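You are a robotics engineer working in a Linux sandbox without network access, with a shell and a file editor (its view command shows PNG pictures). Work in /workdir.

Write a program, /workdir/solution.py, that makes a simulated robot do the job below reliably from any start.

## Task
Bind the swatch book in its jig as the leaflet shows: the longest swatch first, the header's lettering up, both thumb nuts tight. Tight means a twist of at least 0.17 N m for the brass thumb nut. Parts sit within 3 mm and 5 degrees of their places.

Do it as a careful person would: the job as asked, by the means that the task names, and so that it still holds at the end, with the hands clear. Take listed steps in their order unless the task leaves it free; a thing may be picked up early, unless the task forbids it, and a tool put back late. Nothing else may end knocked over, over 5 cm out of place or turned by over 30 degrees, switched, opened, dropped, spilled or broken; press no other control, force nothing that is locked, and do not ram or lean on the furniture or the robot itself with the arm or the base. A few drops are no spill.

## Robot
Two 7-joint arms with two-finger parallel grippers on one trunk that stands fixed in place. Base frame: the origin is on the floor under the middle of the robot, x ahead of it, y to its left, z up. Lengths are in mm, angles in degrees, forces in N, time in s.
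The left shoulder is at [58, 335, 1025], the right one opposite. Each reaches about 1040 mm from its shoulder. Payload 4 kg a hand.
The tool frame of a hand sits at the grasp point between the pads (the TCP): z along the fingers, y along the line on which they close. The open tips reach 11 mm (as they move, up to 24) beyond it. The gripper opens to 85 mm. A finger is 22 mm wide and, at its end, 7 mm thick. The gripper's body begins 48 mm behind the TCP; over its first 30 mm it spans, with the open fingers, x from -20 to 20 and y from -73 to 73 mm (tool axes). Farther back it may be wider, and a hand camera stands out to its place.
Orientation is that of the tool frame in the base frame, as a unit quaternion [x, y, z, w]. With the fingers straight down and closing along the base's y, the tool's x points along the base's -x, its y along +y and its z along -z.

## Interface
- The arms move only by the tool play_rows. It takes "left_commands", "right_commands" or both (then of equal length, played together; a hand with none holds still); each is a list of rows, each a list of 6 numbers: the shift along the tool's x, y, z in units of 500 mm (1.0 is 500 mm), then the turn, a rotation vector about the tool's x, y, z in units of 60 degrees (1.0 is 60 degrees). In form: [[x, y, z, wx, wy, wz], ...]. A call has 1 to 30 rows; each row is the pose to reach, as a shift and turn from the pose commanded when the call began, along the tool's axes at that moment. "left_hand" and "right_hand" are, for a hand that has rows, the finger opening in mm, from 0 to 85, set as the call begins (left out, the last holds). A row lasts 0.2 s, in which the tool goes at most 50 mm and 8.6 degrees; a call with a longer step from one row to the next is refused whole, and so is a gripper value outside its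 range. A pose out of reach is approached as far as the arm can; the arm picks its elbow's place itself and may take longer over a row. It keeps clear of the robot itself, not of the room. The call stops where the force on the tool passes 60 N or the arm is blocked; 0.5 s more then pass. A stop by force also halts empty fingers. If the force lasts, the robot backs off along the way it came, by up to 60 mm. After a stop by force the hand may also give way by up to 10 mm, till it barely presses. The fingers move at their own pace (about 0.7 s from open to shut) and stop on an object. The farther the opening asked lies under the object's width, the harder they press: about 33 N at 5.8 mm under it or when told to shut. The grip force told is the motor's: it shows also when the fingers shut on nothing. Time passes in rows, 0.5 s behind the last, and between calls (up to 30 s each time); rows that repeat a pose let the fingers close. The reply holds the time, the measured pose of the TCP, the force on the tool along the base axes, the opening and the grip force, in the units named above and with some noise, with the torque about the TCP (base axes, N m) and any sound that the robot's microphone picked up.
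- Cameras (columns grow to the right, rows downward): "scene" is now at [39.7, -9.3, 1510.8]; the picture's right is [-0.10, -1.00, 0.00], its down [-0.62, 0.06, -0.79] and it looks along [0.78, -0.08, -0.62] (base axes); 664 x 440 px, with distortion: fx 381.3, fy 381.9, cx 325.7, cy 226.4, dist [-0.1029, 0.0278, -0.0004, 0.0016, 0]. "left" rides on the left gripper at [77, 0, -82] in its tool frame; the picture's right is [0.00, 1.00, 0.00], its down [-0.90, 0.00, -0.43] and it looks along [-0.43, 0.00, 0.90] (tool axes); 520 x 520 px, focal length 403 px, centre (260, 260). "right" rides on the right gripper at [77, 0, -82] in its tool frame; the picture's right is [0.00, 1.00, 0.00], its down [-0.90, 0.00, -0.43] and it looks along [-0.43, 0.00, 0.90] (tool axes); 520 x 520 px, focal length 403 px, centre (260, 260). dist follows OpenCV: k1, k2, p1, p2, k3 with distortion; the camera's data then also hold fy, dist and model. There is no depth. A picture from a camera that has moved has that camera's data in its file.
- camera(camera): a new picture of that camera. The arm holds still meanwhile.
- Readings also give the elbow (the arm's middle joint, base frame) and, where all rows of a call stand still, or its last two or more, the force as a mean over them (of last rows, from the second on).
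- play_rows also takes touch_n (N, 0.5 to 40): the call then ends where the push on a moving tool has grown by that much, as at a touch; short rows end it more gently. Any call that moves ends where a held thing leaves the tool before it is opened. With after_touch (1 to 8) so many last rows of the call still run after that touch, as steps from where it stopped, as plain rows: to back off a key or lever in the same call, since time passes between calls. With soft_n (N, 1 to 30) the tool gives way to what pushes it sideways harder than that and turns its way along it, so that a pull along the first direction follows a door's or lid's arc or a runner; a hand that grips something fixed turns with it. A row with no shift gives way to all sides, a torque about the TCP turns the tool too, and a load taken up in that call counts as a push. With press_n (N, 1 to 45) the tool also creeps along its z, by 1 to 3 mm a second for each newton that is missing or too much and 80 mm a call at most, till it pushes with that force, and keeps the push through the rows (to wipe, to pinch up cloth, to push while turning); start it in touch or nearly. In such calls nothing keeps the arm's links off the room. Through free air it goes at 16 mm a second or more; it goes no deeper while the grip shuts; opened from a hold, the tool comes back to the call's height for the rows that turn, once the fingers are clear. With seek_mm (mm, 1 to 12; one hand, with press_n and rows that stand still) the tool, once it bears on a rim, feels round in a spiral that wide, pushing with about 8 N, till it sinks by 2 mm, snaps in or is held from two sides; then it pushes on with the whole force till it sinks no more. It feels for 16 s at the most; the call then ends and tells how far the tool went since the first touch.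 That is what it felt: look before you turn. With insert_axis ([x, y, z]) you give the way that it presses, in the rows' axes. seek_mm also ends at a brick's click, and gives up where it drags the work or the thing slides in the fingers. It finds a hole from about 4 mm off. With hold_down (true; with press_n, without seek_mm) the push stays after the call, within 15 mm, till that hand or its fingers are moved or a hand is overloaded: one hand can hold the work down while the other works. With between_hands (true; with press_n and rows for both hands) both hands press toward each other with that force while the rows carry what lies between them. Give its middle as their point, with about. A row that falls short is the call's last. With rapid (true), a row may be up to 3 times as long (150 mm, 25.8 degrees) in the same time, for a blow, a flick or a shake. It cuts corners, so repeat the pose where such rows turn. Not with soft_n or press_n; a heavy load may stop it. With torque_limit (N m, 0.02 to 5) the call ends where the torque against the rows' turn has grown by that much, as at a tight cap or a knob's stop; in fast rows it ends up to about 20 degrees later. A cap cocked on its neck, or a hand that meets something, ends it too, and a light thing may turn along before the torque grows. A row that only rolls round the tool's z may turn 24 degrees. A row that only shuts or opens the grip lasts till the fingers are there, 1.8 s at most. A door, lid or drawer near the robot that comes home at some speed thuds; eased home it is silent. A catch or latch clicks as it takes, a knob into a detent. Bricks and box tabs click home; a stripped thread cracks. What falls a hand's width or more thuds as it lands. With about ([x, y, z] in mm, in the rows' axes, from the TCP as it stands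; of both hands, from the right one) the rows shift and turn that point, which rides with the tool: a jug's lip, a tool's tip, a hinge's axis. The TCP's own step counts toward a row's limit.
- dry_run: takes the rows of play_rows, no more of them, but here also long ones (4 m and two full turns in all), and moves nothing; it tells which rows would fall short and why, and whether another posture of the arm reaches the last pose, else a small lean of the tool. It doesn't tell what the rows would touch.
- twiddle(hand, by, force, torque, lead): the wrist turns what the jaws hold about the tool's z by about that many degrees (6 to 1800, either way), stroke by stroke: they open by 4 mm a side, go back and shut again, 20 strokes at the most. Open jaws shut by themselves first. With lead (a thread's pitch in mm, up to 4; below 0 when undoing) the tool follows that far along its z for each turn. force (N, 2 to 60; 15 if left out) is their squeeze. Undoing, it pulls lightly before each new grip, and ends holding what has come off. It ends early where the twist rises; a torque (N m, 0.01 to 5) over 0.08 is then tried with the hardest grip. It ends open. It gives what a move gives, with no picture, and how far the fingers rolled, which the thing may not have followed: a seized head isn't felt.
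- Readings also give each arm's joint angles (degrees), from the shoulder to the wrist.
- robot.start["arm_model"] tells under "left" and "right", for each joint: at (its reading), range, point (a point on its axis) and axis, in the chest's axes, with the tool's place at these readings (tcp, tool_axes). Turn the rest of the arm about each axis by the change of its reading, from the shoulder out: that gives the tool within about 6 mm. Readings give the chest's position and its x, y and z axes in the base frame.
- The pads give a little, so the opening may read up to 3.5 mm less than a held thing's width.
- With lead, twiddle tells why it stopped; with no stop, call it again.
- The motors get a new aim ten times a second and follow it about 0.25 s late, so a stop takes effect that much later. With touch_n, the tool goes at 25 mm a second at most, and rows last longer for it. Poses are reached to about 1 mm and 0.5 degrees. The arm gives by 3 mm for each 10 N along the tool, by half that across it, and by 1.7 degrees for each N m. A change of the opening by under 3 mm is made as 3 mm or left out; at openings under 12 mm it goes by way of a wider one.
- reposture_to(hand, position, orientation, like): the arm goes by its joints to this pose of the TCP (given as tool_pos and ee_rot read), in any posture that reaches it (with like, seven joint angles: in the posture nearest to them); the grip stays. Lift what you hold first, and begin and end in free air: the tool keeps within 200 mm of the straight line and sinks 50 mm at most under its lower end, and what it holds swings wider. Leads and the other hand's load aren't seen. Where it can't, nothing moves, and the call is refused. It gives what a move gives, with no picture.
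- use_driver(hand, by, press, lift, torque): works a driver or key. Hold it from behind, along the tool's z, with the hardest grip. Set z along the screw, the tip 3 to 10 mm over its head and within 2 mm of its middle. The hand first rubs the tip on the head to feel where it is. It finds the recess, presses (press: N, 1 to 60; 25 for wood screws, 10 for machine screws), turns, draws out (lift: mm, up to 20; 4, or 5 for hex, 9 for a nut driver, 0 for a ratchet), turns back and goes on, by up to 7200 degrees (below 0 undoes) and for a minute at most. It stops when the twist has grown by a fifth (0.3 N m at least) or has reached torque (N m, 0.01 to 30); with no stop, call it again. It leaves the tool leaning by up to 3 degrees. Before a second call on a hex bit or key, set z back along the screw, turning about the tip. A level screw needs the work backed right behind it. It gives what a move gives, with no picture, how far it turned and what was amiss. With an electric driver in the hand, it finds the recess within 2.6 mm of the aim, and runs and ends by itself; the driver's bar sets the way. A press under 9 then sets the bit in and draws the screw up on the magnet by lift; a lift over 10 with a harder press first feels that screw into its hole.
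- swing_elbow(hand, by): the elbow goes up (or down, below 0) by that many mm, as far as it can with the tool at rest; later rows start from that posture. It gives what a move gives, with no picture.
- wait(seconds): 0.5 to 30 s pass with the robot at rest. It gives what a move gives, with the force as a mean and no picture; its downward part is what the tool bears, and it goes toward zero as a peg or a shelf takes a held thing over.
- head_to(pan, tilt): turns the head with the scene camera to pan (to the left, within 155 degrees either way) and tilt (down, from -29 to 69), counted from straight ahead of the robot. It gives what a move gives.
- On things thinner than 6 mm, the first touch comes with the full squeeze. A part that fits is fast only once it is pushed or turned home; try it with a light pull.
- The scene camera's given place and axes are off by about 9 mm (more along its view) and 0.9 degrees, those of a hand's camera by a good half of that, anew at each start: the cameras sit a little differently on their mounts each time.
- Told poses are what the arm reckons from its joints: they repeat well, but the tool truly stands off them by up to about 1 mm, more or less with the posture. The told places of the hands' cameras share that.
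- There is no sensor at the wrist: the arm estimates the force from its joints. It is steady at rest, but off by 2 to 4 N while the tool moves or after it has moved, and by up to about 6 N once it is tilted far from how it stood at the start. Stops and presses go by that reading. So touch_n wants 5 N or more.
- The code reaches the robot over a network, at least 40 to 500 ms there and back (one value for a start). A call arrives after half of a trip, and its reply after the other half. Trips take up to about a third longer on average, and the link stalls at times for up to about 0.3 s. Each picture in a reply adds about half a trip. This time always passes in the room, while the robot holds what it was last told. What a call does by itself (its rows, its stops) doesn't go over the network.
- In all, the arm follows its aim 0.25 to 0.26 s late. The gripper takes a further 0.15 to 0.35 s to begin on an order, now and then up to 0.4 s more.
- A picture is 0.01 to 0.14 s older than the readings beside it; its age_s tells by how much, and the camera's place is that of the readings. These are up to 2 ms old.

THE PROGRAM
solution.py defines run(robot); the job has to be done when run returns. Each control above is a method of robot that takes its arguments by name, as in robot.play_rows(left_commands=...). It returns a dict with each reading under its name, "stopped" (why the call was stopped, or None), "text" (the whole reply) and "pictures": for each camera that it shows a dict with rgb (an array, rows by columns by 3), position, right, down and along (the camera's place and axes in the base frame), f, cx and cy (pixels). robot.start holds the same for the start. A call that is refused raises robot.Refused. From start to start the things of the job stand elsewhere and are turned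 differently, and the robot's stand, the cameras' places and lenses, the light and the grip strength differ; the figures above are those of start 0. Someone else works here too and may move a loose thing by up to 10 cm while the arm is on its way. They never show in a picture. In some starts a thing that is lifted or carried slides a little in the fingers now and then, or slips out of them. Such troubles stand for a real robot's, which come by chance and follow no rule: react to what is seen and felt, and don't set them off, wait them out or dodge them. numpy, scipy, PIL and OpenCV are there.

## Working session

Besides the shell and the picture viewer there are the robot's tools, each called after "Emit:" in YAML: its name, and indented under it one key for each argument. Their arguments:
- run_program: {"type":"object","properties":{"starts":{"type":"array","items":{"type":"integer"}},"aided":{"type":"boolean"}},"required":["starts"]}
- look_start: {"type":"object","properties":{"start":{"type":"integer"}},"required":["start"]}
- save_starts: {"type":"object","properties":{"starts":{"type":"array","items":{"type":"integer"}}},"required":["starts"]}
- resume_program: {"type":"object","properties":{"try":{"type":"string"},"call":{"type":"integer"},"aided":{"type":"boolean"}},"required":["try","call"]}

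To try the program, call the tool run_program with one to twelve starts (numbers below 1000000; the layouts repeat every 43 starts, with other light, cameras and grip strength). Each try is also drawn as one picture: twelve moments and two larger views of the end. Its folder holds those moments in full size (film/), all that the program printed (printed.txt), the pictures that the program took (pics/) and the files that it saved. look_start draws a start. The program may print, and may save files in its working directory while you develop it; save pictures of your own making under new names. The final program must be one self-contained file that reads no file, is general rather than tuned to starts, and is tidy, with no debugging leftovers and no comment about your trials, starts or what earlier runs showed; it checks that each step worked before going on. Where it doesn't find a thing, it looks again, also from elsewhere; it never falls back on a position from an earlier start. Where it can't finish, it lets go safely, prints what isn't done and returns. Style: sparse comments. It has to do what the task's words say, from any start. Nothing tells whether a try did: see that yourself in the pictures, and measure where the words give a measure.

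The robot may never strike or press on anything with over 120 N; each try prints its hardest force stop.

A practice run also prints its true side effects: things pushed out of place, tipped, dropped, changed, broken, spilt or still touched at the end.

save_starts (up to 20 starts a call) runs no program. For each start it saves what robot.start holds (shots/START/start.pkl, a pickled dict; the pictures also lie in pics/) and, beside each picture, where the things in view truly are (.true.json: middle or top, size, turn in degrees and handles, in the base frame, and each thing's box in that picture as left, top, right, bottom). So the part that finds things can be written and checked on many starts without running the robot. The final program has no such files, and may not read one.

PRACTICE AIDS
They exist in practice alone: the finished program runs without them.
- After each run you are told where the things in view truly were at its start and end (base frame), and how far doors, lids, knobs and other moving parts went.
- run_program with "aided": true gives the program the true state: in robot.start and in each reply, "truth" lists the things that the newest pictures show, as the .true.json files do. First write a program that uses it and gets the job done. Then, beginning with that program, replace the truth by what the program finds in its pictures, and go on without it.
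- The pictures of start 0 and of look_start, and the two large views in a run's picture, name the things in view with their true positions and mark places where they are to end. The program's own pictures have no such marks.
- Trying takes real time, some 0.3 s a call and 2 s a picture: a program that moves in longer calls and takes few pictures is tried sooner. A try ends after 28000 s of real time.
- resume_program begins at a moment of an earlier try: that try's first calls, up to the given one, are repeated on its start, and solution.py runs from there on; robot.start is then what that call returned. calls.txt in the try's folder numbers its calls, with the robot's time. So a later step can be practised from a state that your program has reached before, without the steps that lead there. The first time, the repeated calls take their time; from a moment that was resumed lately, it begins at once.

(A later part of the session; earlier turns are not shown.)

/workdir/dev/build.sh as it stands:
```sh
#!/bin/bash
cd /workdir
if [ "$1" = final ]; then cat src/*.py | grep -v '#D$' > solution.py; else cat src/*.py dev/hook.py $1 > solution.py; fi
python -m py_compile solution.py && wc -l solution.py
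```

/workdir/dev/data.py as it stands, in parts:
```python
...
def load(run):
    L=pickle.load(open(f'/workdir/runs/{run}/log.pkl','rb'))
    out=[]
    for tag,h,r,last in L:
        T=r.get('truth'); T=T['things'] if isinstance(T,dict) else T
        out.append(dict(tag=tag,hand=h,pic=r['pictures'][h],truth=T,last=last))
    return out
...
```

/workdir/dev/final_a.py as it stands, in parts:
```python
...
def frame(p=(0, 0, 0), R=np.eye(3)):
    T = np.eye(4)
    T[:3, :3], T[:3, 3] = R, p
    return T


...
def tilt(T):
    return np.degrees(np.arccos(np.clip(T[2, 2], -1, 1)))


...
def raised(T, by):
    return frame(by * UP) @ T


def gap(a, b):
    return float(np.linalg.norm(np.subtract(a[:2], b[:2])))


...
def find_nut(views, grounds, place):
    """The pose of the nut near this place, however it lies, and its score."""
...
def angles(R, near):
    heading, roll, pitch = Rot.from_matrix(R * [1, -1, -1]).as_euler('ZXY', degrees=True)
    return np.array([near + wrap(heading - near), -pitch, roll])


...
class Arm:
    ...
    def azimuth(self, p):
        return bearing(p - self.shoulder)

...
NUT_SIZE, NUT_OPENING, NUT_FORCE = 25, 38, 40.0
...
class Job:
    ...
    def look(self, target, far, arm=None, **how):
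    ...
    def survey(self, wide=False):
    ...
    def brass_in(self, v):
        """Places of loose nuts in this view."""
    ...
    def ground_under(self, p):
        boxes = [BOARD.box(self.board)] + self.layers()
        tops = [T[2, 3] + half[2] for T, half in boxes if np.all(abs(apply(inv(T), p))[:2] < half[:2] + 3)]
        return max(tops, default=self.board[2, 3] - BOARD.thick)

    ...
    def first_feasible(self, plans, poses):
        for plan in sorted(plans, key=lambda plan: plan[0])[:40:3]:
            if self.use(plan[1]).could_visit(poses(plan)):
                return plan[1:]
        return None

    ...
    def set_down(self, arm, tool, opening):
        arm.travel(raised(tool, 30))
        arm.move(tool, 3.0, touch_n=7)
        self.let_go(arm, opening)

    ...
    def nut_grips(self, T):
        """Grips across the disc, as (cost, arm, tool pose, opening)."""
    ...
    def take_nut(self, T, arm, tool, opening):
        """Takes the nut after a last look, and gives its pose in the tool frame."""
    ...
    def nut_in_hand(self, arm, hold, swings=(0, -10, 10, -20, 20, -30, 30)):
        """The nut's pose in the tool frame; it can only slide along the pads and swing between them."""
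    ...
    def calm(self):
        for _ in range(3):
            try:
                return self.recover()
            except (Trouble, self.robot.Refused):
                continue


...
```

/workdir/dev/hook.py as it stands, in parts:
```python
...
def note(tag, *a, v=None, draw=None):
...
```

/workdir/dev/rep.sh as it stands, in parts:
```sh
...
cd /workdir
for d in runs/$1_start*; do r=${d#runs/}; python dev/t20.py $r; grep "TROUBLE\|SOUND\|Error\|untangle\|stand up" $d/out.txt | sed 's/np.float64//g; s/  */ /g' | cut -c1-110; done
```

```bash
cd /workdir; ls shots | tr '\n' ' '; python - <<'E'
import json,glob
for s in range(43):
    fs=glob.glob(f'shots/{s}/**/*scene.true.json',recursive=True)
    if not fs: print(s,'none'); continue
    d=json.load(open(fs[0]))
    d=d if isinstance(d,list) else d.get('things',d)
    print(s,[(t['centre'],t.get('size'),t.get('yaw')) for t in d if 'brass' in t['name']])
E
```

```text
0 1 10 11 12 13 14 15 16 17 18 19 2 3 4 43 44 45 46 47 48 49 5 50 51 52 53 54 55 56 57 58 59 6 60 61 62 7 8 9 0 [([649.0, -123.0, 759.0], [25.0, 25.0, 14.0], -144.0), ([604.0, -182.0, 759.0], [25.0, 25.0, 14.0], 3.0)]
1 [([535.0, 121.0, 759.0], [25.0, 25.0, 14.0], -32.0), ([744.0, -333.0, 759.0], [25.0, 25.0, 14.0], -142.0)]
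2 [([550.0, -153.0, 759.0], [25.0, 25.0, 14.0], 86.0), ([536.0, 20.0, 759.0], [25.0, 25.0, 14.0], -35.0)]
3 [([489.0, -27.0, 749.0], [25.0, 25.0, 14.0], 168.0), ([617.0, -56.0, 759.0], [25.0, 25.0, 14.0], 91.0)]
4 [([558.0, -76.0, 759.0], [25.0, 25.0, 14.0], 110.0), ([569.0, -206.0, 759.0], [25.0, 25.0, 14.0], 36.0)]
5 [([640.0, 118.0, 759.0], [25.0, 25.0, 14.0], 127.0), ([654.0, -383.0, 759.0], [25.0, 25.0, 14.0], 8.0)]
6 [([524.0, -188.0, 759.0], [25.0, 25.0, 14.0], -33.0), ([547.0, -235.0, 759.0], [25.0, 25.0, 14.0], 32.0)]
7 [([695.0, -467.0, 759.0], [25.0, 25.0, 14.0], -2.0), ([540.0, -188.0, 751.0], [25.0, 25.0, 14.0], 75.0)]
8 [([782.0, -314.0, 759.0], [25.0, 25.0, 14.0], 3.0), ([659.0, -38.0, 759.0], [25.0, 25.0, 14.0], 38.0)]
9 [([501.0, -26.0, 759.0], [25.0, 25.0, 14.0], -27.0), ([596.0, -207.0, 759.0], [25.0, 25.0, 14.0], -80.0)]
10 [([670.0, -119.0, 759.0], [25.0, 25.0, 14.0], 81.0), ([558.0, -29.0, 759.0], [25.0, 25.0, 14.0], 2.0)]
11 [([516.0, 41.0, 759.0], [25.0, 25.0, 14.0], 137.0), ([488.0, -73.0, 749.0], [25.0, 25.0, 14.0], -53.0)]
12 [([522.0, -206.0, 759.0], [25.0, 25.0, 14.0], -172.0), ([522.0, -402.0, 759.0], [25.0, 25.0, 14.0], -175.0)]
13 [([519.0, -332.0, 759.0], [25.0, 25.0, 14.0], 83.0), ([585.0, -184.0, 759.0], [25.0, 25.0, 14.0], 150.0)]
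14 [([509.0, -207.0, 759.0], [25.0, 25.0, 14.0], 164.0), ([539.0, -137.0, 759.0], [25.0, 25.0, 14.0], 30.0)]
15 [([589.0, 44.0, 759.0], [25.0, 25.0, 14.0], 102.0), ([561.0, -69.0, 759.0], [25.0, 25.0, 14.0], 116.0)]
16 [([487.0, -184.0, 749.0], [25.0, 25.0, 14.0], -50.0), ([712.0, -482.0, 749.0], [25.0, 25.0, 14.0], -33.0)]
17 [([616.0, -104.0, 759.0], [25.0, 25.0, 14.0], 140.0), ([534.0, -138.0, 759.0], [25.0, 25.0, 14.0], 28.0)]
18 [([485.0, -186.0, 752.0], [25.0, 25.0, 14.0], 94.0), ([600.0, -385.0, 752.0], [25.0, 25.0, 14.0], 179.0)]
19 [([657.0, -365.0, 759.0], [25.0, 25.0, 14.0], -39.0), ([607.0, -383.0, 752.0], [25.0, 25.0, 14.0], -1.0)]
20 none
21 none
22 none
23 none
24 none
25 none
26 none
27 none
28 none
29 none
30 none
31 none
32 none
33 none
34 none
35 none
36 none
37 none
38 none
39 none
40 none
41 none
42 none
```

```bash
cd /workdir; cat dev/x_nuts.py; cat dev/x_nut.py; cat src/f_plates.py
```

```text
def _run(robot):
    """from a moment when the header is on"""
    st=dict(robot.start); st['pictures']={s:robot.camera(camera=s)['pictures'][s] for s in ('left','right')}; robot.start=st
    job=Job(robot); job.stack=list(PLATES)
    global find_back
    find_back=lambda views,board: board@frame([77.5,-30,759.5-board[2,3]])
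    job.inspect_book=lambda deep=0: None
    job.survey()
    job.risers=[b for p,(a,c,y) in zip(PLATES,((275,-67,-90),(-185,-49.5,-90),(185,-32,-90),(-275,-14.5,-90),(50,80,0))) for b in p.risers(job.board@level([a,c,8+p.thick],y))]
    for i in range(2):
        t=job.manage(functools.partial(job.start_nut if QUICK else job.tighten,i) if not QUICK else (lambda: i in job.capped or job.start_nut(i)) and (lambda: None if i in job.capped else job.start_nut(i)))
        print(i,t)
    job.manage(lambda: [arm.travel(arm.park) for arm in job.arms] and None, 2)
QUICK=True
def _run(robot):
    st=dict(robot.start); st['pictures']={s:robot.camera(camera=s)['pictures'][s] for s in ('left','right')}; robot.start=st
    arm=Arm(robot,'right'); arm.held=25
    P=pickle.load(open('/workdir/runs/011_start16/v34.pkl','rb')); N=pickle.load(open('/workdir/runs/011_start16/v35.pkl','rb'))
    arm.eye=inv(N['tool'])@N['cam']; hold=inv(N['tool'])@N['items'][0][0]
    tip=apply(P['items'][0][0],P['items'][0][1][:12,:3]).mean(0); R=arm.aim[:3,:3]
    def at(z,d=(0,0),turn=0):
        Q=level((0,0,0),turn)[:3,:3]@R
        return frame(tip+[d[0],d[1],z+9]-Q@hold[:3,3],Q)
    def sunk():
        arm.rest(); return round(float(tip[2]+9-(arm.tool@hold)[2,3]),1)
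    for how in ('plain','twist','wiggle','seek'):
        out=[]
        for d in ((0,0),(.7,0),(-.7,0),(0,.7),(0,-.7),(1.2,0),(-1.2,0),(0,1.2),(0,-1.2)):
            d=np.array(d); arm.place_exactly(at(2.5,d)); s=[]
            if how=='seek':
                arm.move(at(0,d),1.0,free=False)
                r=robot.play_rows(right_commands=[[0]*6]*2,press_n=8,seek_mm=3,insert_axis=list(-R[2])); arm.last=r; arm.resync()
                s.append([l for l in r['text'].split('\n') if not l.startswith(('left','right','chest','head','time'))])
            else:
                arm.move(at(-3.5,d),1.0,free=False); s.append(sunk())
                if how=='twist': arm.play([arm.state_of(at(-3.5,d,t)) for t in (-5,-10,-15,-10,-5,0,5,10,5,0)],free=False); s.append(sunk())
                if how=='wiggle': arm.play([arm.state_of(at(-3.5,d+r*toward(a)[:2])) for r,a in zip([1.2]*12+[0],range(0,720,45))],free=False); s.append(sunk())
                arm.move(at(-6,d),1.0,free=False)
            s.append(sunk()); f=arm.read('contact_force')
            arm.move(at(3,d),2.0)
            v=arm.picture(); T=fit([(v,nut_edges)],arm.tool@hold,[2,.2,2,.2,4,.01],(6,4,3,2,1.5))
            note(how,d,s,f,'hold',vec(inv(arm.tool@hold)@T)[[0,2,4]])
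    # ------------------------------------------------------------ swatches and header

    def plate_plans(self, plate, goals, ways=(0,), limit=125):
        """Grips that reach the plate and a goal, as (cost, arm, grip in the plate's frame, the plate's pose, goal)."""
        boxes = self.obstacles(plate)
        T = self.loose[plate]
        poses = [T, T @ level((0, 0, 0), 180)] if plate is HEADER else [T]
        places = range(25, min(plate.length - 14, limit), 10)
        plans = []
        for T, way, s, pitch in itertools.product(poses, ways, places, range(0, 61, 5)):
            for under in (5, 3, 1, -0.8):
                grip = pinch(np.array([plate.head - s, 0, 0]), way, pitch, plate.width, plate.thick + under)
                options = [(arm, G) for arm in self.arms if arm.reaches(T @ grip)
                           for G in goals if arm.reaches(G @ grip)]
                room = self.room(T @ grip, PLATE_OPENING, plate.width, boxes) if options else 0
                if room > 1.5 and (under < 0 or self.room(raised(T @ grip, -2), PLATE_OPENING, plate.width, boxes) > 0):
                    cost = ((s - 33 - plate.length / 4) / 40) ** 2 + ((pitch - 30) / 20) ** 2 + 10 / room - under / 4
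                    for arm, G in options:
                        effort = arm.strain(T @ grip) + arm.strain(G @ grip) + tilt(G) / 4 - 4 * G[:3, 0] @ T[:3, 0]
                        plans.append((cost + effort, arm, grip, T, G))
                    break
        return plans

    def choose(self, plans):
        return self.first_feasible(plans, lambda plan: [pose @ plan[2] for pose in plan[3:]])

    def seat(self, plate):
        return raised(self.book, self.height + plate.thick)

    def approaches(self, plate):
        """The plate on the posts; their play allows a slight roll, which lets an arm reach farther."""
        rolls = np.degrees(0.42 / plate.thick) * np.array([0, -0.5, 0.5, -1, 1])
        return [raised(self.book, self.height) @ nudge([0, 0, 0, roll, 0, 0]) @ level(plate.thick * UP, turn)
                for roll in rolls for turn in ((0, 180) if plate is HEADER else (0,))]

    def take_plate(self, plate, arm, grip, T):
        self.use(arm).travel(raised(T @ grip, 70), 85)
        v = arm.picture()
        now = locate_plate(v, plate, T)
        note('hover', plate.name, vec(inv(T) @ now), support([v], plate.edges, now), v=v, draw=[(now, plate.edges)])  #D
        if support([v], plate.rough, now) < 0.55 or gap(now[:3, 3], T[:3, 3]) > 8:
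            raise Trouble('it is no longer where it was')
        if plate is HEADER and support([v], plate.marks, now) < 0.4:
            raise Trouble('its lettering is not up')
        self.take(arm, now @ grip, PLATE_OPENING, plate.width)
        del self.loose[plate]

    def plate_in_hand(self, arm, plate, hold):
        """The plate's pose in the tool frame, given the last known one, and the view that shows it."""
        def quality(T):
            return support([v], plate.edges, T)

        arm.rest()
        v = arm.picture()
        known = arm.tool @ hold
        tries = [fit_plate([v], plate, known, [3, 1, 2, 0.5, 2, 2], reach) for reach in (2, 12)]
        if max(map(quality, tries)) < 0.86:
            pivot = frame(apply(arm.tool, [0, 0, 14]), known[:3, :3])
            for swing in span(24, 3):
                start = pivot @ nudge([0, 0, 0, 0, swing, 0]) @ inv(pivot) @ known
                start = snap([v], plate.edges, start, grid(span(12, 1), [0], span(8, 2)) @ start[:3, :3].T)
                tries.append(fit_plate([v], plate, start, [3, 1, 3, 1, 4, 2], 3))
        T = max(tries, key=lambda T: quality(T) - tilt(inv(known) @ T) / 200)
        note('hand', plate.name, vec(inv(known) @ T), quality(T), support([v], plate.marks, T), v=v, draw=[(T, plate.edges)])  #D
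        if quality(T) < 0.5:
            raise Trouble('it is not made out in the fingers')
        return inv(arm.tool) @ T, v

    def thread_on(self, plate, arm, hold, goal):
        """Brings the holes over the posts and lowers the plate till the finger tips are just above the stack."""
        def tool_for(z, shift=(0, 0, 0)):
            return frame(shift) @ raised(self.book, z + plate.thick) @ turned @ inv(hold)

        turned = inv(self.seat(plate)) @ goal
        for attempt in range(5):
            side = self.book[:3, 1] * np.sign(self.book[:3, 1] @ (arm.shoulder - self.book[:3, 3]))
            ahead = (self.book @ turned)[:3, 0]
            lead = apply(inv(hold), [0, 0, 20])[0] - HOLES[1, 0]
            shift = side * (44 + 4 * attempt) - ahead * max(lead + 35, 10)
            if attempt == 0:
                arm.travel(tool_for(POST_HEIGHT + 16, shift))
            else:
                arm.move(tool_for(POST_HEIGHT + 16, shift), 20.0, 4.0)
            hold, v = self.plate_in_hand(arm, plate, hold)
            if not self.find_posts([v.without([plate.hull(arm.tool @ hold)], 4)], within=4 + 2 * attempt):
                continue
            arm.move(tool_for(POST_HEIGHT + 12), 15.0, 4.0)
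            hold, _ = self.plate_in_hand(arm, plate, hold)
            arm.place_exactly(tool_for(POST_HEIGHT + 3))
            note('over', vec(inv(tool_for(POST_HEIGHT + 3)) @ arm.tool), arm.read('contact_force'))  #D
            arm.move(tool_for(POST_HEIGHT - 8), 1.5, free=False, touch_n=7)
            hold, _ = self.plate_in_hand(arm, plate, hold)
            holes = apply(inv(self.book) @ arm.tool @ hold, HOLES - plate.thick * UP)
            note('entered', holes, arm.read('contact_force'))  #D
            if holes[:, 2].max() < POST_HEIGHT - 3.5:
                tips = apply(inv(self.book) @ arm.tool, hand_points(plate.width))[:, 2].min()
                end = raised(arm.aim, self.height + 1.5 - min(tips, holes[:, 2].min()))
                arm.move(end, 4.0, free=False, touch_n=10)
                note('lowered', vec(inv(end) @ arm.tool), arm.read('contact_force'))  #D
                return
            arm.move(raised(arm.aim, POST_HEIGHT + 16 - holes[:, 2].min()), 5.0)
        raise Trouble('the holes did not go over the posts')

    def is_seated(self, plate, views):
        G = self.seat(plate)
        T = max((fit_plate(views, plate, G @ frame(s), [1, 1, 1.5, 0.3, 0.5, 0.5], 2)
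                 for s in grid(span(2, 1), span(2, 1), [0])), key=lambda T: support(views, plate.edges, T))
        off = inv(G) @ T
        note('seated', plate.name, vec(off), support(views, plate.edges, T), support(views, plate.marks, T), v=views[0], draw=[(T, plate.edges)])  #D
        return (support(views, plate.edges, T) > 0.6 and gap(off[:3, 3], (0, 0)) < 5 and abs(off[2, 3]) < 3.5
                and tilt(T) < 2)

    def press_home(self, plate):
        """Pushes a plate that hangs on the posts down, with a finger on each side of them."""
        tools = [self.seat(plate) @ pinch(0 * UP, way, pitch, 30, -1) for way in (0, 180) for pitch in range(20, 51, 5)]
        plans = [(k, arm, tool) for k, tool in enumerate(tools) for arm in self.arms if arm.reaches(tool)]
        plan = self.first_feasible(plans, lambda plan: plan[2:])
        if plan:
            arm, tool = plan
            arm.travel(raised(tool, 60), 30)
            arm.move(tool, 4.0, touch_n=10)
            arm.move(raised(tool, 60), 10.0)

    def shift_plate(self, plate):
        """Sets the plate down on the bench where a hand can take it well."""
        start = self.loose[plate]
        spots = [raised(T, plate.thick) @ frame([plate.length / 2 - plate.head, 0, 0])
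                 for T in self.free_spots((plate.length / 2, plate.width / 2 + 15))]
        goals = [G for G in spots if gap(G[:3, 3], start[:3, 3]) > 30]
        goals.sort(key=lambda G: abs(G[1, 3] - self.book[1, 3] + 60) + 2 * (self.book[0, 3] - G[0, 3]))
        for G in goals[:12]:
            plan = self.choose(self.plate_plans(plate, [G], (0, 180), plate.length))
            if plan:
                arm, grip, T, G = plan
                self.take_plate(plate, arm, grip, T)
                self.set_down(arm, raised(G, 2) @ grip, PLATE_OPENING)
                self.loose[plate] = G
                return
        raise Trouble('it is out of reach')

    def lay(self, plate):
        if self.stale:
            self.survey()
        if plate not in self.lifted or not self.lies_on_posts(plate):
            self.carry_to_book(plate)
        self.loose.pop(plate, None)
        self.stack.append(plate)

    def lies_on_posts(self, plate):
        """For a plate that has left the fingers: whether it is in its place, if need be after a push."""
        if plate in self.loose and gap(self.loose[plate][:3, 3], self.book[:3, 3]) > 4:
            return False
        self.inspect_book()
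        for push in (False, True):
            if push:
                self.press_home(plate)
            views = self.look(apply(self.book, [(plate.head + plate.tail) / 2, 0, self.height]), 240)
            if views and self.is_seated(plate, views) and contrast(views, self.seat(plate), plate.sides[2]) > 0.05:
                return True
        return False

    def carry_to_book(self, plate):
        self.find(lambda: plate in self.loose)
        plan = self.choose(self.plate_plans(plate, self.approaches(plate)))
        if not plan:
            self.shift_plate(plate)
            plan = self.choose(self.plate_plans(plate, self.approaches(plate)))
        if not plan:
            raise Trouble('it is out of reach')
        arm, grip, T, G = plan
        note('plan', plate.name, arm.side, vec(grip)[:3], angles(grip[:3, :3], 0), tilt(G), arm.bend(T @ grip))  #D
        self.take_plate(plate, arm, grip, T)
        self.lifted.add(plate)
        self.thread_on(plate, arm, inv(grip), G)
        self.let_go(arm, PLATE_OPENING, 70)
        arm.rest()
        if not self.is_seated(plate, [arm.picture()]):
            raise Trouble('it does not lie flat on the stack')
```

```bash
cd /workdir; cp -r src src_048; cat > dev/x_inv.py <<'E'
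def _run(robot):
    job=Job(robot); job.survey()
    for known in list(job.nuts):
        place=known[:3,3]
        job.nuts=[n for n in job.nuts if n is not known]
        views=job.look(place,185)
        if not views: continue
        arm=views[0].arm
        place = min([p for p in job.brass_in(views[0]) if gap(p, place) < 20] or [place], key=lambda p: gap(p, place))
        views+=job.look(place,185,arm,heading=arm.azimuth(place)-50*arm.sign,pitch=0)
        T,score=find_nut(views,[arm.ground]*len(views),place)
        if score<0.35: continue
        for v in views: note('pair',place,T[:3,3],tilt(T),score,job.ground_under(T[:3,3]),v=v,draw=[(T,nut_edges)])
        if tilt(T)<9: T=frame(T[:3,3])
        job.nuts.append(T)
        if 20<tilt(T)<160: continue
        try:
            plans=[(cost+((angles(tool[:3,:3],0)[1]-35)/8)**2,arm,opening,tool) for cost,arm,tool,opening in job.nut_grips(T)]
            plan=job.first_feasible(plans,lambda plan: plan[3:])
            if not plan: continue
            arm,opening,tool=plan
            hold=job.take_nut(T,arm,tool,opening)
            job.nut_in_hand(arm,hold)
            job.set_down(arm,raised(tool,1),NUT_OPENING); job.nuts.append(T)
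        except Trouble as e:
            note('TROUBLE',e); job.calm()
E
dev/build.sh dev/x_inv.py
```

```text
1725 solution.py
```

Emit:
run_program:
  starts: [461,470,465,504,513,547,556,590,599,633,642,448]
  aided: true

```text
start 461: the program ran to its end; ended at 145 s after 75 calls; force stops 0; side effects: none; picture: runs/049_start461/film.png
truly, at the start (base frame, mm): blue linen swatch middle [750.0, 295.0, 763.0], turned 180.0 degrees; cream linen swatch middle [750.0, -165.0, 763.0], turned 180.0 degrees; red linen swatch middle [750.0, 205.0, 763.0], turned 180.0 degrees; yellow linen swatch middle [750.0, -255.0, 763.0], turned 180.0 degrees; walnut header middle [670.0, 70.0, 764.0], turned -90.0 degrees; brass thumb nut middle [591.0, -64.0, 752.0], turned 83.0 degrees; brass thumb nut middle [569.0, -125.0, 747.0], turned -78.0 degrees
truly, at the end (base frame, mm): blue linen swatch middle [750.0, 295.0, 763.0], turned 180.0 degrees; cream linen swatch middle [750.0, -165.0, 763.0], turned 180.0 degrees; red linen swatch middle [750.0, 205.0, 763.0], turned 180.0 degrees; yellow linen swatch middle [750.0, -255.0, 763.0], turned 180.0 degrees; walnut header middle [670.0, 70.0, 764.0], turned -90.0 degrees; brass thumb nut middle [591.0, -64.0, 752.0], turned 83.0 degrees; brass thumb nut middle [568.0, -126.0, 747.0], turned -78.0 degrees; binding jig middle [750.0, 20.0, 750.0], turned -90.0 degrees; swatch book back middle [780.0, 20.0, 778.0], turned -90.0 degrees

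start 470: the program ran to its end; ended at 116 s after 68 calls; force stops 0; side effects: none; picture: runs/049_start470/film.png
truly, at the start (base frame, mm): blue linen swatch middle [650.0, 95.0, 763.0], turned 180.0 degrees; cream linen swatch middle [650.0, -365.0, 763.0], turned 180.0 degrees; red linen swatch middle [650.0, 5.0, 763.0], turned 180.0 degrees; yellow linen swatch middle [650.0, -455.0, 763.0], turned 180.0 degrees; walnut header middle [570.0, -130.0, 764.0], turned -90.0 degrees; brass thumb nut middle [466.0, -250.0, 747.0], turned -33.0 degrees; brass thumb nut middle [657.0, -530.0, 750.0], turned 7.0 degrees; binding jig middle [650.0, -180.0, 750.0], turned -90.0 degrees; swatch book back middle [680.0, -180.0, 778.0], turned -90.0 degrees
truly, at the end (base frame, mm): blue linen swatch middle [650.0, 95.0, 763.0], turned 180.0 degrees; cream linen swatch middle [650.0, -365.0, 763.0], turned 180.0 degrees; red linen swatch middle [650.0, 5.0, 763.0], turned 180.0 degrees; yellow linen swatch middle [650.0, -455.0, 763.0], turned 180.0 degrees; walnut header middle [570.0, -130.0, 764.0], turned -90.0 degrees; brass thumb nut middle [435.0, -196.0, 747.0], turned -30.0 degrees; brass thumb nut middle [657.0, -530.0, 750.0], turned 7.0 degrees; staple strip middle [910.0, -569.0, 745.0], turned -91.0 degrees; staple box middle [921.0, -500.0, 754.0], turned -92.0 degrees; staple strip middle [925.0, -500.0, 749.0], turned -93.0 degrees; staple strip middle [922.0, -474.0, 749.0], turned -90.0 degrees; staple strip middle [928.0, -526.0, 749.0], turned -89.0 degrees; staple strip middle [944.0, -620.0, 745.0], turned -93.0 degrees; swatch book back middle [680.0, -180.0, 778.0], turned -90.0 degrees; binding jig middle [650.0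, -180.0, 750.0], turned -90.0 degrees; swatch book leaflet middle [942.0, -215.0, 873.0], turned -89.0 degrees

start 465: the program ran to its end; ended at 162 s after 90 calls; force stops 0; side effects: none; picture: runs/049_start465/film.png
truly, at the start (base frame, mm): blue linen swatch middle [650.0, 145.0, 763.0], turned 180.0 degrees; cream linen swatch middle [650.0, -315.0, 763.0], turned 180.0 degrees; red linen swatch middle [650.0, 55.0, 763.0], turned 180.0 degrees; yellow linen swatch middle [650.0, -405.0, 763.0], turned 180.0 degrees; walnut header middle [570.0, -80.0, 764.0], turned -90.0 degrees; brass thumb nut middle [609.0, -184.0, 759.0], turned -34.0 degrees; brass thumb nut middle [487.0, -93.0, 747.0], turned -56.0 degrees; binding jig middle [650.0, -130.0, 750.0], turned -90.0 degrees; swatch book back middle [680.0, -130.0, 778.0], turned -90.0 degrees
truly, at the end (base frame, mm): cream linen swatch middle [650.0, -315.0, 763.0], turned 180.0 degrees; yellow linen swatch middle [650.0, -405.0, 763.0], turned 180.0 degrees; walnut header middle [570.0, -80.0, 764.0], turned -90.0 degrees; brass thumb nut middle [610.0, -185.0, 759.0], turned -33.0 degrees; brass thumb nut middle [488.0, -94.0, 749.0], turned -55.0 degrees; binding jig middle [650.0, -130.0, 750.0], turned -90.0 degrees; swatch book back middle [680.0, -130.0, 778.0], turned -90.0 degrees; swatch book leaflet middle [928.0, -147.0, 873.0], turned -91.0 degrees; staple strip middle [957.0, -416.0, 749.0], turned -82.0 degrees; staple box middle [959.0, -442.0, 754.0], turned -84.0 degrees
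truly, parts that move: yellow air stapler magazine slide slides from 0 (shut) to 110 (open) mm: -0 at the start, -0 to -0 on the way, -0 at the end

start 504: the program ran to its end; ended at 143 s after 74 calls; force stops 0; side effects: none; picture: runs/049_start504/film.png
truly, at the start (base frame, mm): blue linen swatch middle [750.0, 295.0, 763.0], turned -180.0 degrees; cream linen swatch middle [750.0, -165.0, 763.0], turned -180.0 degrees; red linen swatch middle [750.0, 205.0, 763.0], turned -180.0 degrees; yellow linen swatch middle [750.0, -255.0, 763.0], turned -180.0 degrees; walnut header middle [670.0, 70.0, 764.0], turned -90.0 degrees; brass thumb nut middle [591.0, -64.0, 752.0], turned 83.0 degrees; brass thumb nut middle [569.0, -125.0, 747.0], turned -78.0 degrees; binding jig middle [750.0, 20.0, 750.0], turned -90.0 degrees
truly, at the end (base frame, mm): blue linen swatch middle [750.0, 295.0, 763.0], turned -180.0 degrees; cream linen swatch middle [750.0, -165.0, 763.0], turned -180.0 degrees; red linen swatch middle [750.0, 205.0, 763.0], turned -180.0 degrees; yellow linen swatch middle [750.0, -255.0, 763.0], turned -180.0 degrees; walnut header middle [670.0, 70.0, 764.0], turned -90.0 degrees; brass thumb nut middle [591.0, -64.0, 752.0], turned 83.0 degrees; brass thumb nut middle [569.0, -126.0, 747.0], turned -78.0 degrees; binding jig middle [750.0, 20.0, 750.0], turned -90.0 degrees; swatch book back middle [780.0, 20.0, 778.0], turned -90.0 degrees

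start 513: the program ran to its end; ended at 142 s after 72 calls; force stops 0; side effects: none; picture: runs/049_start513/film.png
truly, at the start (base frame, mm): blue linen swatch middle [650.0, 95.0, 763.0], turned -180.0 degrees; cream linen swatch middle [650.0, -365.0, 763.0], turned -180.0 degrees; red linen swatch middle [650.0, 5.0, 763.0], turned -180.0 degrees; yellow linen swatch middle [650.0, -455.0, 763.0], turned -180.0 degrees; walnut header middle [570.0, -130.0, 764.0], turned -90.0 degrees; brass thumb nut middle [466.0, -250.0, 747.0], turned -33.0 degrees; brass thumb nut middle [657.0, -530.0, 750.0], turned 7.0 degrees; binding jig middle [650.0, -180.0, 750.0], turned -90.0 degrees; swatch book back middle [680.0, -180.0, 778.0], turned -90.0 degrees
truly, at the end (base frame, mm): blue linen swatch middle [650.0, 95.0, 763.0], turned -180.0 degrees; cream linen swatch middle [650.0, -365.0, 763.0], turned -180.0 degrees; red linen swatch middle [650.0, 5.0, 763.0], turned -180.0 degrees; yellow linen swatch middle [650.0, -455.0, 763.0], turned -180.0 degrees; walnut header middle [570.0, -130.0, 764.0], turned -90.0 degrees; brass thumb nut middle [467.0, -250.0, 747.0], turned -32.0 degrees; brass thumb nut middle [657.0, -530.0, 750.0], turned 7.0 degrees; staple strip middle [910.0, -569.0, 745.0], turned -91.0 degrees; staple box middle [921.0, -500.0, 754.0], turned -92.0 degrees; staple strip middle [925.0, -500.0, 749.0], turned -93.0 degrees; staple strip middle [928.0, -526.0, 749.0], turned -89.0 degrees; staple strip middle [922.0, -474.0, 749.0], turned -90.0 degrees; staple strip middle [944.0, -620.0, 745.0], turned -93.0 degrees; swatch book back middle [680.0, -180.0, 778.0], turned -90.0 degrees; binding jig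 middle [650.0, -180.0, 750.0], turned -90.0 degrees; swatch book leaflet middle [942.0, -215.0, 873.0], turned -89.0 degrees

start 547: the program ran to its end; ended at 143 s after 74 calls; force stops 0; side effects: none; picture: runs/049_start547/film.png
truly, at the start (base frame, mm): blue linen swatch middle [750.0, 295.0, 763.0], turned 180.0 degrees; cream linen swatch middle [750.0, -165.0, 763.0], turned 180.0 degrees; red linen swatch middle [750.0, 205.0, 763.0], turned 180.0 degrees; yellow linen swatch middle [750.0, -255.0, 763.0], turned 180.0 degrees; walnut header middle [670.0, 70.0, 764.0], turned -90.0 degrees; brass thumb nut middle [591.0, -64.0, 752.0], turned 83.0 degrees; brass thumb nut middle [569.0, -125.0, 747.0], turned -78.0 degrees; binding jig middle [750.0, 20.0, 750.0], turned -90.0 degrees; swatch book back middle [780.0, 20.0, 778.0], turned -90.0 degrees
truly, at the end (base frame, mm): blue linen swatch middle [750.0, 295.0, 763.0], turned 180.0 degrees; cream linen swatch middle [750.0, -165.0, 763.0], turned 180.0 degrees; red linen swatch middle [750.0, 205.0, 763.0], turned 180.0 degrees; yellow linen swatch middle [750.0, -255.0, 763.0], turned 180.0 degrees; walnut header middle [670.0, 70.0, 764.0], turned -90.0 degrees; brass thumb nut middle [591.0, -64.0, 752.0], turned 83.0 degrees; brass thumb nut middle [569.0, -125.0, 747.0], turned -78.0 degrees; binding jig middle [750.0, 20.0, 750.0], turned -90.0 degrees; swatch book back middle [780.0, 20.0, 778.0], turned -90.0 degrees

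start 556: the program ran to its end; ended at 134 s after 74 calls; force stops 0; side effects: none; picture: runs/049_start556/film.png
truly, at the start (base frame, mm): blue linen swatch middle [650.0, 95.0, 763.0], turned 180.0 degrees; cream linen swatch middle [650.0, -365.0, 763.0], turned 180.0 degrees; red linen swatch middle [650.0, 5.0, 763.0], turned 180.0 degrees; yellow linen swatch middle [650.0, -455.0, 763.0], turned 180.0 degrees; walnut header middle [570.0, -130.0, 764.0], turned -90.0 degrees; brass thumb nut middle [466.0, -250.0, 747.0], turned -33.0 degrees; brass thumb nut middle [657.0, -530.0, 750.0], turned 7.0 degrees; binding jig middle [650.0, -180.0, 750.0], turned -90.0 degrees; swatch book back middle [680.0, -180.0, 778.0], turned -90.0 degrees
truly, at the end (base frame, mm):

start 590: the program ran to its end; ended at 151 s after 75 calls; force stops 0; side effects: none; picture: runs/049_start590/film.png
truly, at the start (base frame, mm): blue linen swatch middle [750.0, 295.0, 763.0], turned 180.0 degrees; cream linen swatch middle [750.0, -165.0, 763.0], turned 180.0 degrees; red linen swatch middle [750.0, 205.0, 763.0], turned 180.0 degrees; yellow linen swatch middle [750.0, -255.0, 763.0], turned 180.0 degrees; walnut header middle [670.0, 70.0, 764.0], turned -90.0 degrees; brass thumb nut middle [591.0, -64.0, 752.0], turned 83.0 degrees; brass thumb nut middle [569.0, -125.0, 747.0], turned -78.0 degrees; binding jig middle [750.0, 20.0, 750.0], turned -90.0 degrees; swatch book back middle [780.0, 20.0, 778.0], turned -90.0 degrees
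truly, at the end (base frame, mm): blue linen swatch middle [750.0, 295.0, 763.0], turned 180.0 degrees; cream linen swatch middle [750.0, -165.0, 763.0], turned 180.0 degrees; red linen swatch middle [750.0, 205.0, 763.0], turned 180.0 degrees; yellow linen swatch middle [750.0, -255.0, 763.0], turned 180.0 degrees; walnut header middle [670.0, 70.0, 764.0], turned -90.0 degrees; brass thumb nut middle [591.0, -64.0, 752.0], turned 83.0 degrees; brass thumb nut middle [569.0, -125.0, 747.0], turned -78.0 degrees; binding jig middle [750.0, 20.0, 750.0], turned -90.0 degrees; swatch book back middle [780.0, 20.0, 778.0], turned -90.0 degrees
truly, parts that move: yellow air stapler magazine slide slides from 0 (shut) to 110 (open) mm: 0 at the start, 0 to 0 on the way, 0 at the end

start 599: the program ran to its end; ended at 135 s after 68 calls; force stops 0; side effects: none; picture: runs/049_start599/film.png
truly, at the start (base frame, mm): blue linen swatch middle [650.0, 95.0, 763.0], turned 180.0 degrees; cream linen swatch middle [650.0, -365.0, 763.0], turned 180.0 degrees; red linen swatch middle [650.0, 5.0, 763.0], turned 180.0 degrees; yellow linen swatch middle [650.0, -455.0, 763.0], turned 180.0 degrees; walnut header middle [570.0, -130.0, 764.0], turned -90.0 degrees; brass thumb nut middle [466.0, -250.0, 747.0], turned -33.0 degrees; brass thumb nut middle [657.0, -530.0, 750.0], turned 7.0 degrees; binding jig middle [650.0, -180.0, 750.0], turned -90.0 degrees; swatch book back middle [680.0, -180.0, 778.0], turned -90.0 degrees
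truly, at the end (base frame, mm): blue linen swatch middle [650.0, 95.0, 763.0], turned 180.0 degrees; cream linen swatch middle [650.0, -365.0, 763.0], turned 180.0 degrees; red linen swatch middle [650.0, 5.0, 763.0], turned 180.0 degrees; yellow linen swatch middle [650.0, -455.0, 763.0], turned 180.0 degrees; walnut header middle [570.0, -130.0, 764.0], turned -90.0 degrees; brass thumb nut middle [457.0, -182.0, 747.0], turned -10.0 degrees; brass thumb nut middle [657.0, -530.0, 750.0], turned 7.0 degrees; staple strip middle [910.0, -569.0, 745.0], turned -91.0 degrees; staple box middle [921.0, -500.0, 754.0], turned -92.0 degrees; staple strip middle [925.0, -500.0, 749.0], turned -93.0 degrees; staple strip middle [928.0, -526.0, 749.0], turned -89.0 degrees; staple strip middle [922.0, -474.0, 749.0], turned -90.0 degrees; staple strip middle [944.0, -620.0, 745.0], turned -93.0 degrees; swatch book back middle [680.0, -180.0, 778.0], turned -90.0 degrees; binding jig middle [650.0, -180.0, 750.0], turned -90.0 degrees; swatch book leaflet middle [942.0, -215.0, 873.0], turned -89.0 degrees

start 633: the program ran to its end; ended at 144 s after 74 calls; force stops 0; side effects: none; picture: runs/049_start633/film.png
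truly, at the start (base frame, mm): blue linen swatch middle [750.0, 295.0, 763.0], turned 180.0 degrees; cream linen swatch middle [750.0, -165.0, 763.0], turned 180.0 degrees; red linen swatch middle [750.0, 205.0, 763.0], turned 180.0 degrees; yellow linen swatch middle [750.0, -255.0, 763.0], turned 180.0 degrees; walnut header middle [670.0, 70.0, 764.0], turned -90.0 degrees; brass thumb nut middle [591.0, -64.0, 752.0], turned 83.0 degrees; brass thumb nut middle [569.0, -125.0, 747.0], turned -78.0 degrees; binding jig middle [750.0, 20.0, 750.0], turned -90.0 degrees; swatch book back middle [780.0, 20.0, 778.0], turned -90.0 degrees
truly, at the end (base frame, mm): blue linen swatch middle [750.0, 295.0, 763.0], turned 180.0 degrees; cream linen swatch middle [750.0, -165.0, 763.0], turned 180.0 degrees; red linen swatch middle [750.0, 205.0, 763.0], turned 180.0 degrees; yellow linen swatch middle [750.0, -255.0, 763.0], turned 180.0 degrees; walnut header middle [670.0, 70.0, 764.0], turned -90.0 degrees; brass thumb nut middle [591.0, -64.0, 752.0], turned 83.0 degrees; brass thumb nut middle [569.0, -127.0, 747.0], turned -78.0 degrees; binding jig middle [750.0, 20.0, 750.0], turned -90.0 degrees; swatch book back middle [780.0, 20.0, 778.0], turned -90.0 degrees
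truly, parts that move: yellow air stapler magazine slide slides from 0 (shut) to 110 (open) mm: 0 at the start, 0 to 0 on the way, 0 at the end

start 642: the program ran to its end; ended at 131 s after 74 calls; force stops 0; side effects: none; picture: runs/049_start642/film.png
truly, at the start (base frame, mm): blue linen swatch middle [650.0, 95.0, 763.0], turned 180.0 degrees; cream linen swatch middle [650.0, -365.0, 763.0], turned 180.0 degrees; red linen swatch middle [650.0, 5.0, 763.0], turned 180.0 degrees; yellow linen swatch middle [650.0, -455.0, 763.0], turned 180.0 degrees; walnut header middle [570.0, -130.0, 764.0], turned -90.0 degrees; brass thumb nut middle [466.0, -250.0, 747.0], turned -33.0 degrees; brass thumb nut middle [657.0, -530.0, 750.0], turned 7.0 degrees; binding jig middle [650.0, -180.0, 750.0], turned -90.0 degrees; swatch book back middle [680.0, -180.0, 778.0], turned -90.0 degrees
truly, at the end (base frame, mm): blue linen swatch middle [650.0, 95.0, 763.0], turned 180.0 degrees; cream linen swatch middle [650.0, -365.0, 763.0], turned 180.0 degrees; red linen swatch middle [650.0, 5.0, 763.0], turned 180.0 degrees; yellow linen swatch middle [650.0, -455.0, 763.0], turned 180.0 degrees; walnut header middle [570.0, -130.0, 764.0], turned -90.0 degrees; brass thumb nut middle [465.0, -250.0, 747.0], turned -33.0 degrees; brass thumb nut middle [657.0, -530.0, 750.0], turned 7.0 degrees; staple strip middle [910.0, -569.0, 745.0], turned -91.0 degrees; staple box middle [921.0, -500.0, 754.0], turned -92.0 degrees; staple strip middle [925.0, -500.0, 749.0], turned -93.0 degrees; staple strip middle [922.0, -474.0, 749.0], turned -90.0 degrees; staple strip middle [928.0, -526.0, 749.0], turned -89.0 degrees; loose thread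 middle [517.0, 524.0, 741.0]; staple strip middle [944.0, -620.0, 745.0], turned -93.0 degrees; swatch book back middle [680.0, -180.0, 778.0], turned -90.0 degrees; binding jig middle [650.0, -180.0, 750.0], turned -90.0 degrees

start 448: the program ran to its end; ended at 104 s after 54 calls; force stops 0; side effects: none; picture: runs/049_start448/film.png
truly, at the start (base frame, mm): blue linen swatch middle [650.0, 245.0, 763.0], turned 180.0 degrees; cream linen swatch middle [650.0, -215.0, 763.0], turned 180.0 degrees; red linen swatch middle [650.0, 155.0, 763.0], turned 180.0 degrees; yellow linen swatch middle [650.0, -305.0, 763.0], turned 180.0 degrees; walnut header middle [570.0, 20.0, 764.0], turned -90.0 degrees; brass thumb nut middle [485.0, -186.0, 752.0], turned 94.0 degrees; brass thumb nut middle [600.0, -385.0, 752.0], turned 179.0 degrees; binding jig middle [650.0, -30.0, 750.0], turned -90.0 degrees; swatch book back middle [680.0, -30.0, 778.0], turned -90.0 degrees
truly, at the end (base frame, mm): blue linen swatch middle [650.0, 245.0, 763.0], turned 180.0 degrees; cream linen swatch middle [650.0, -215.0, 763.0], turned 180.0 degrees; red linen swatch middle [650.0, 155.0, 763.0], turned 180.0 degrees; yellow linen swatch middle [650.0, -305.0, 763.0], turned 180.0 degrees; walnut header middle [570.0, 20.0, 764.0], turned -90.0 degrees; brass thumb nut middle [485.0, -186.0, 752.0], turned 94.0 degrees; brass thumb nut middle [600.0, -385.0, 752.0], turned 179.0 degrees; staple strip middle [891.0, -413.0, 745.0], turned -99.0 degrees; staple box middle [899.0, -325.0, 754.0], turned -88.0 degrees; staple strip middle [903.0, -324.0, 749.0], turned -89.0 degrees; staple strip middle [908.0, -350.0, 749.0], turned -85.0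 degrees; staple strip middle [899.0, -299.0, 749.0], turned -86.0 degrees; binding jig middle [650.0, -30.0, 750.0], turned -90.0 degrees; swatch book back middle [680.0, -30.0, 778.0], turned -90.0 degrees; seat foam middle [830.0, 650.0, 772.0]; bare seat pad middle [830.0, 650.0, 747.0], turned -94.0 degrees
```

```bash
cd /workdir; for d in runs/049_*; do echo $d; grep "pair\|nut h\|TROUBLE\|Error" $d/out.txt | sed 's/np.float64//g; s/  */ /g' | cut -c1-150; done
```

```text
runs/049_start448
50 t94 pair: [ 483.89 -186.85 749.9 ] [ 483.02 -186.83 752.22] 88.02 0.65 739.90 [v2]
50 t94 pair: [ 483.89 -186.85 749.9 ] [ 483.02 -186.83 752.22] 88.02 0.65 739.90 [v3]
54 t104 pair: [ 599.67 -385.19 749.9 ] [ 599.79 -386.64 752.12] 89.46 0.67 739.90 [v4]
54 t104 pair: [ 599.67 -385.19 749.9 ] [ 599.79 -386.64 752.12] 89.46 0.67 739.90 [v5]
runs/049_start461
53 t101 pair: [591.04 -64.68 749.68] [589.53 -64.47 753.22] 56.79 0.60 739.68 [v2]
53 t101 pair: [591.04 -64.68 749.68] [589.53 -64.47 753.22] 56.79 0.60 739.68 [v3]
57 t108 pair: [ 568.28 -125.43 749.68] [ 568.43 -125.65 745.01] 179.78 0.70 739.68 [v4]
57 t108 pair: [ 568.28 -125.43 749.68] [ 568.43 -125.65 745.01] 179.78 0.70 739.68 [v5]
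63 t127 nut hover: [ 1.04 1.05 -0.14] 0.69 [v6]
70 t136 nut hand: [ 0.68 0.01 -2.18 -0. 1.07 0. ] 0.90 [v7]
runs/049_start465
47 t78 pair: [488.05 -93.78 749.71] [487.41 -93.53 750.11] 1.29 0.80 739.71 [v2]
47 t78 pair: [488.05 -93.78 749.71] [487.41 -93.53 750.11] 1.29 0.80 739.71 [v3]
53 t96 nut hover: [-1.69 0.54 -0.46] 0.82 [v4]
60 t104 nut hand: [-0.52 -0.06 -0.81 -0.03 0.09 0. ] 0.94 [v5]
71 t126 pair: [ 608.96 -184.45 761.71] [ 609.5 -184.51 762.69] 1.97 0.70 751.71 [v6]
71 t126 pair: [ 608.96 -184.45 761.71] [ 609.5 -184.51 762.69] 1.97 0.70 751.71 [v7]
78 t145 nut hover: [-1.69 0.44 -0.35] 0.81 [v8]
85 t154 nut hand: [-0.01 0.01 -0.7 -0. -0.47 -0. ] 0.97 [v9]
runs/049_start470
47 t75 pair: [ 465.54 -250.64 750.54] [ 465.01 -250.73 745.16] 175.22 0.62 740.54 [v2]
47 t75 pair: [ 465.54 -250.64 750.54] [ 465.01 -250.73 745.16] 175.22 0.62 740.54 [v3]
54 t93 nut hover: [-0.7 0.56 -0.22] 0.66 [v4]
57 t98 TROUBLE: the fingers did not get it
68 t116 pair: [ 656.67 -530.44 750.54] [ 656.49 -530.89 751.04] 28.57 0.78 740.54 [v5]
68 t116 pair: [ 656.67 -530.44 750.54] [ 656.49 -530.89 751.04] 28.57 0.78 740.54 [v6]
runs/049_start504
52 t96 pair: [591.17 -64.2 750.13] [590. -64.84 752.48] 56.67 0.61 740.13 [v2]
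52 t96 pair: [591.17 -64.2 750.13] [590. -64.84 752.48] 56.67 0.61 740.13 [v3]
56 t104 pair: [ 569.1 -125.74 750.13] [ 568.68 -125.73 743.91] 179.57 0.69 740.13 [v4]
56 t104 pair: [ 569.1 -125.74 750.13] [ 568.68 -125.73 743.91] 179.57 0.69 740.13 [v5]
62 t123 nut hover: [-0.17 1.29 -0.24] 0.71 [v6]
69 t133 nut hand: [ 0.03 -0.09 -1.36 -0.01 -0.06 -0. ] 0.96 [v7]
runs/049_start513
46 t84 pair: [ 465.88 -250.28 750.1 ] [ 466.03 -250.41 745.41] 179.48 0.61 740.10 [v2]
46 t84 pair: [ 465.88 -250.28 750.1 ] [ 466.03 -250.41 745.41] 179.48 0.61 740.10 [v3]
53 t107 nut hover: [-0.35 -0.1 -0.2 ] 0.72 [v4]
60 t117 nut hand: [ 0.48 0.03 -1.6 -0. 1.24 0. ] 0.92 [v5]
72 t141 pair: [ 656.73 -530.46 750.1 ] [ 656.63 -530.51 750.76] 28.55 0.75 740.10 [v6]
72 t141 pair: [ 656.73 -530.46 750.1 ] [ 656.63 -530.51 750.76] 28.55 0.75 740.10 [v7]
runs/049_start547
52 t98 pair: [590.84 -64.07 749.87] [589.65 -64.09 752.49] 56.79 0.57 739.87 [v2]
52 t98 pair: [590.84 -64.07 749.87] [589.65 -64.09 752.49] 56.79 0.57 739.87 [v3]
56 t105 pair: [ 568.83 -125.39 749.87] [ 568.57 -125.42 743.72] 179.12 0.71 739.87 [v4]
56 t105 pair: [ 568.83 -125.39 749.87] [ 568.57 -125.42 743.72] 179.12 0.71 739.87 [v5]
62 t123 nut hover: [-0.3 0.61 -0.21] 0.73 [v6]
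69 t134 nut hand: [-0.42 -0.03 -1.42 -0. 0.76 0. ] 0.97 [v7]
runs/049_start556
48 t80 pair: [ 465.7 -250.28 750.46] [ 465.3 -250.43 744.34] 178.11 0.70 740.46 [v2]
48 t80 pair: [ 465.7 -250.28 750.46] [ 465.3 -250.43 744.34] 178.11 0.70 740.46 [v3]
55 t100 nut hover: [ 0.11 -0.17 -0. ] 0.81 [v4]
62 t110 nut hand: [ 0.09 0.06 -0.92 0. 0.57 -0. ] 0.96 [v5]
74 t134 pair: [ 656.37 -530.31 750.46] [ 656.32 -531.08 750.67] 28.25 0.65 740.46 [v6]
74 t134 pair: [ 656.37 -530.31 750.46] [ 656.32 -531.08 750.67] 28.25 0.65 740.46 [v7]
runs/049_start590
52 t101 pair: [590.86 -62.91 748.75] [589.58 -63.59 754.04] 56.79 0.63 738.75 [v2]
52 t101 pair: [590.86 -62.91 748.75] [589.58 -63.59 754.04] 56.79 0.63 738.75 [v3]
56 t109 pair: [ 568.99 -124.98 748.75] [ 568.6 -124.91 745.45] 179.74 0.69 738.75 [v4]
56 t109 pair: [ 568.99 -124.98 748.75] [ 568.6 -124.91 745.45] 179.74 0.69 738.75 [v5]
63 t130 nut hover: [-0.46 0.13 -0.12] 0.73 [v6]
70 t141 nut hand: [-0.4 0.03 2.29 0. -0.42 -0. ] 0.95 [v7]
runs/049_start599
47 t86 pair: [ 465.64 -250.24 750.21] [ 465.07 -250.32 745.09] 176.24 0.67 740.21 [v2]
47 t86 pair: [ 465.64 -250.24 750.21] [ 465.07 -250.32 745.09] 176.24 0.67 740.21 [v3]
54 t109 nut hover: [-1.76 -0.81 -0.2 ] 0.77 [v4]
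57 t114 TROUBLE: the fingers did not get it
68 t135 pair: [ 656.78 -530.47 750.21] [ 656.69 -530.58 751.16] 33.18 0.82 740.21 [v5]
68 t135 pair: [ 656.78 -530.47 750.21] [ 656.69 -530.58 751.16] 33.18 0.82 740.21 [v6]
runs/049_start633
51 t94 pair: [592.04 -64.1 749.84] [589.6 -64.16 752.93] 56.72 0.51 739.84 [v2]
51 t94 pair: [592.04 -64.1 749.84] [589.6 -64.16 752.93] 56.72 0.51 739.84 [v3]
55 t102 pair: [ 568.62 -125.18 749.84] [ 568.7 -125.42 744.95] 179.93 0.70 739.84 [v4]
55 t102 pair: [ 568.62 -125.18 749.84] [ 568.7 -125.42 744.95] 179.93 0.70 739.84 [v5]
62 t126 nut hover: [-0.21 1.16 -0.32] 0.70 [v6]
69 t135 nut hand: [ 0.61 -0.09 -2.98 -0.02 -0.34 -0. ] 0.94 [v7]
runs/049_start642
48 t81 pair: [ 466.23 -250.36 750.15] [ 465.34 -250.46 743.25] 7.28 0.68 740.15 [v2]
48 t81 pair: [ 466.23 -250.36 750.15] [ 465.34 -250.46 743.25] 7.28 0.68 740.15 [v3]
55 t99 nut hover: [ 0.97 0.7 -0.21] 0.80 [v4]
62 t107 nut hand: [ 0.65 0.01 1.75 -0. -1.84 -0. ] 0.90 [v5]
74 t130 pair: [ 657.16 -530.35 750.15] [ 656.94 -530.56 751.33] 28.48 0.73 740.15 [v6]
74 t130 pair: [ 657.16 -530.35 750.15] [ 656.94 -530.56 751.33] 28.48 0.73 740.15 [v7]
```

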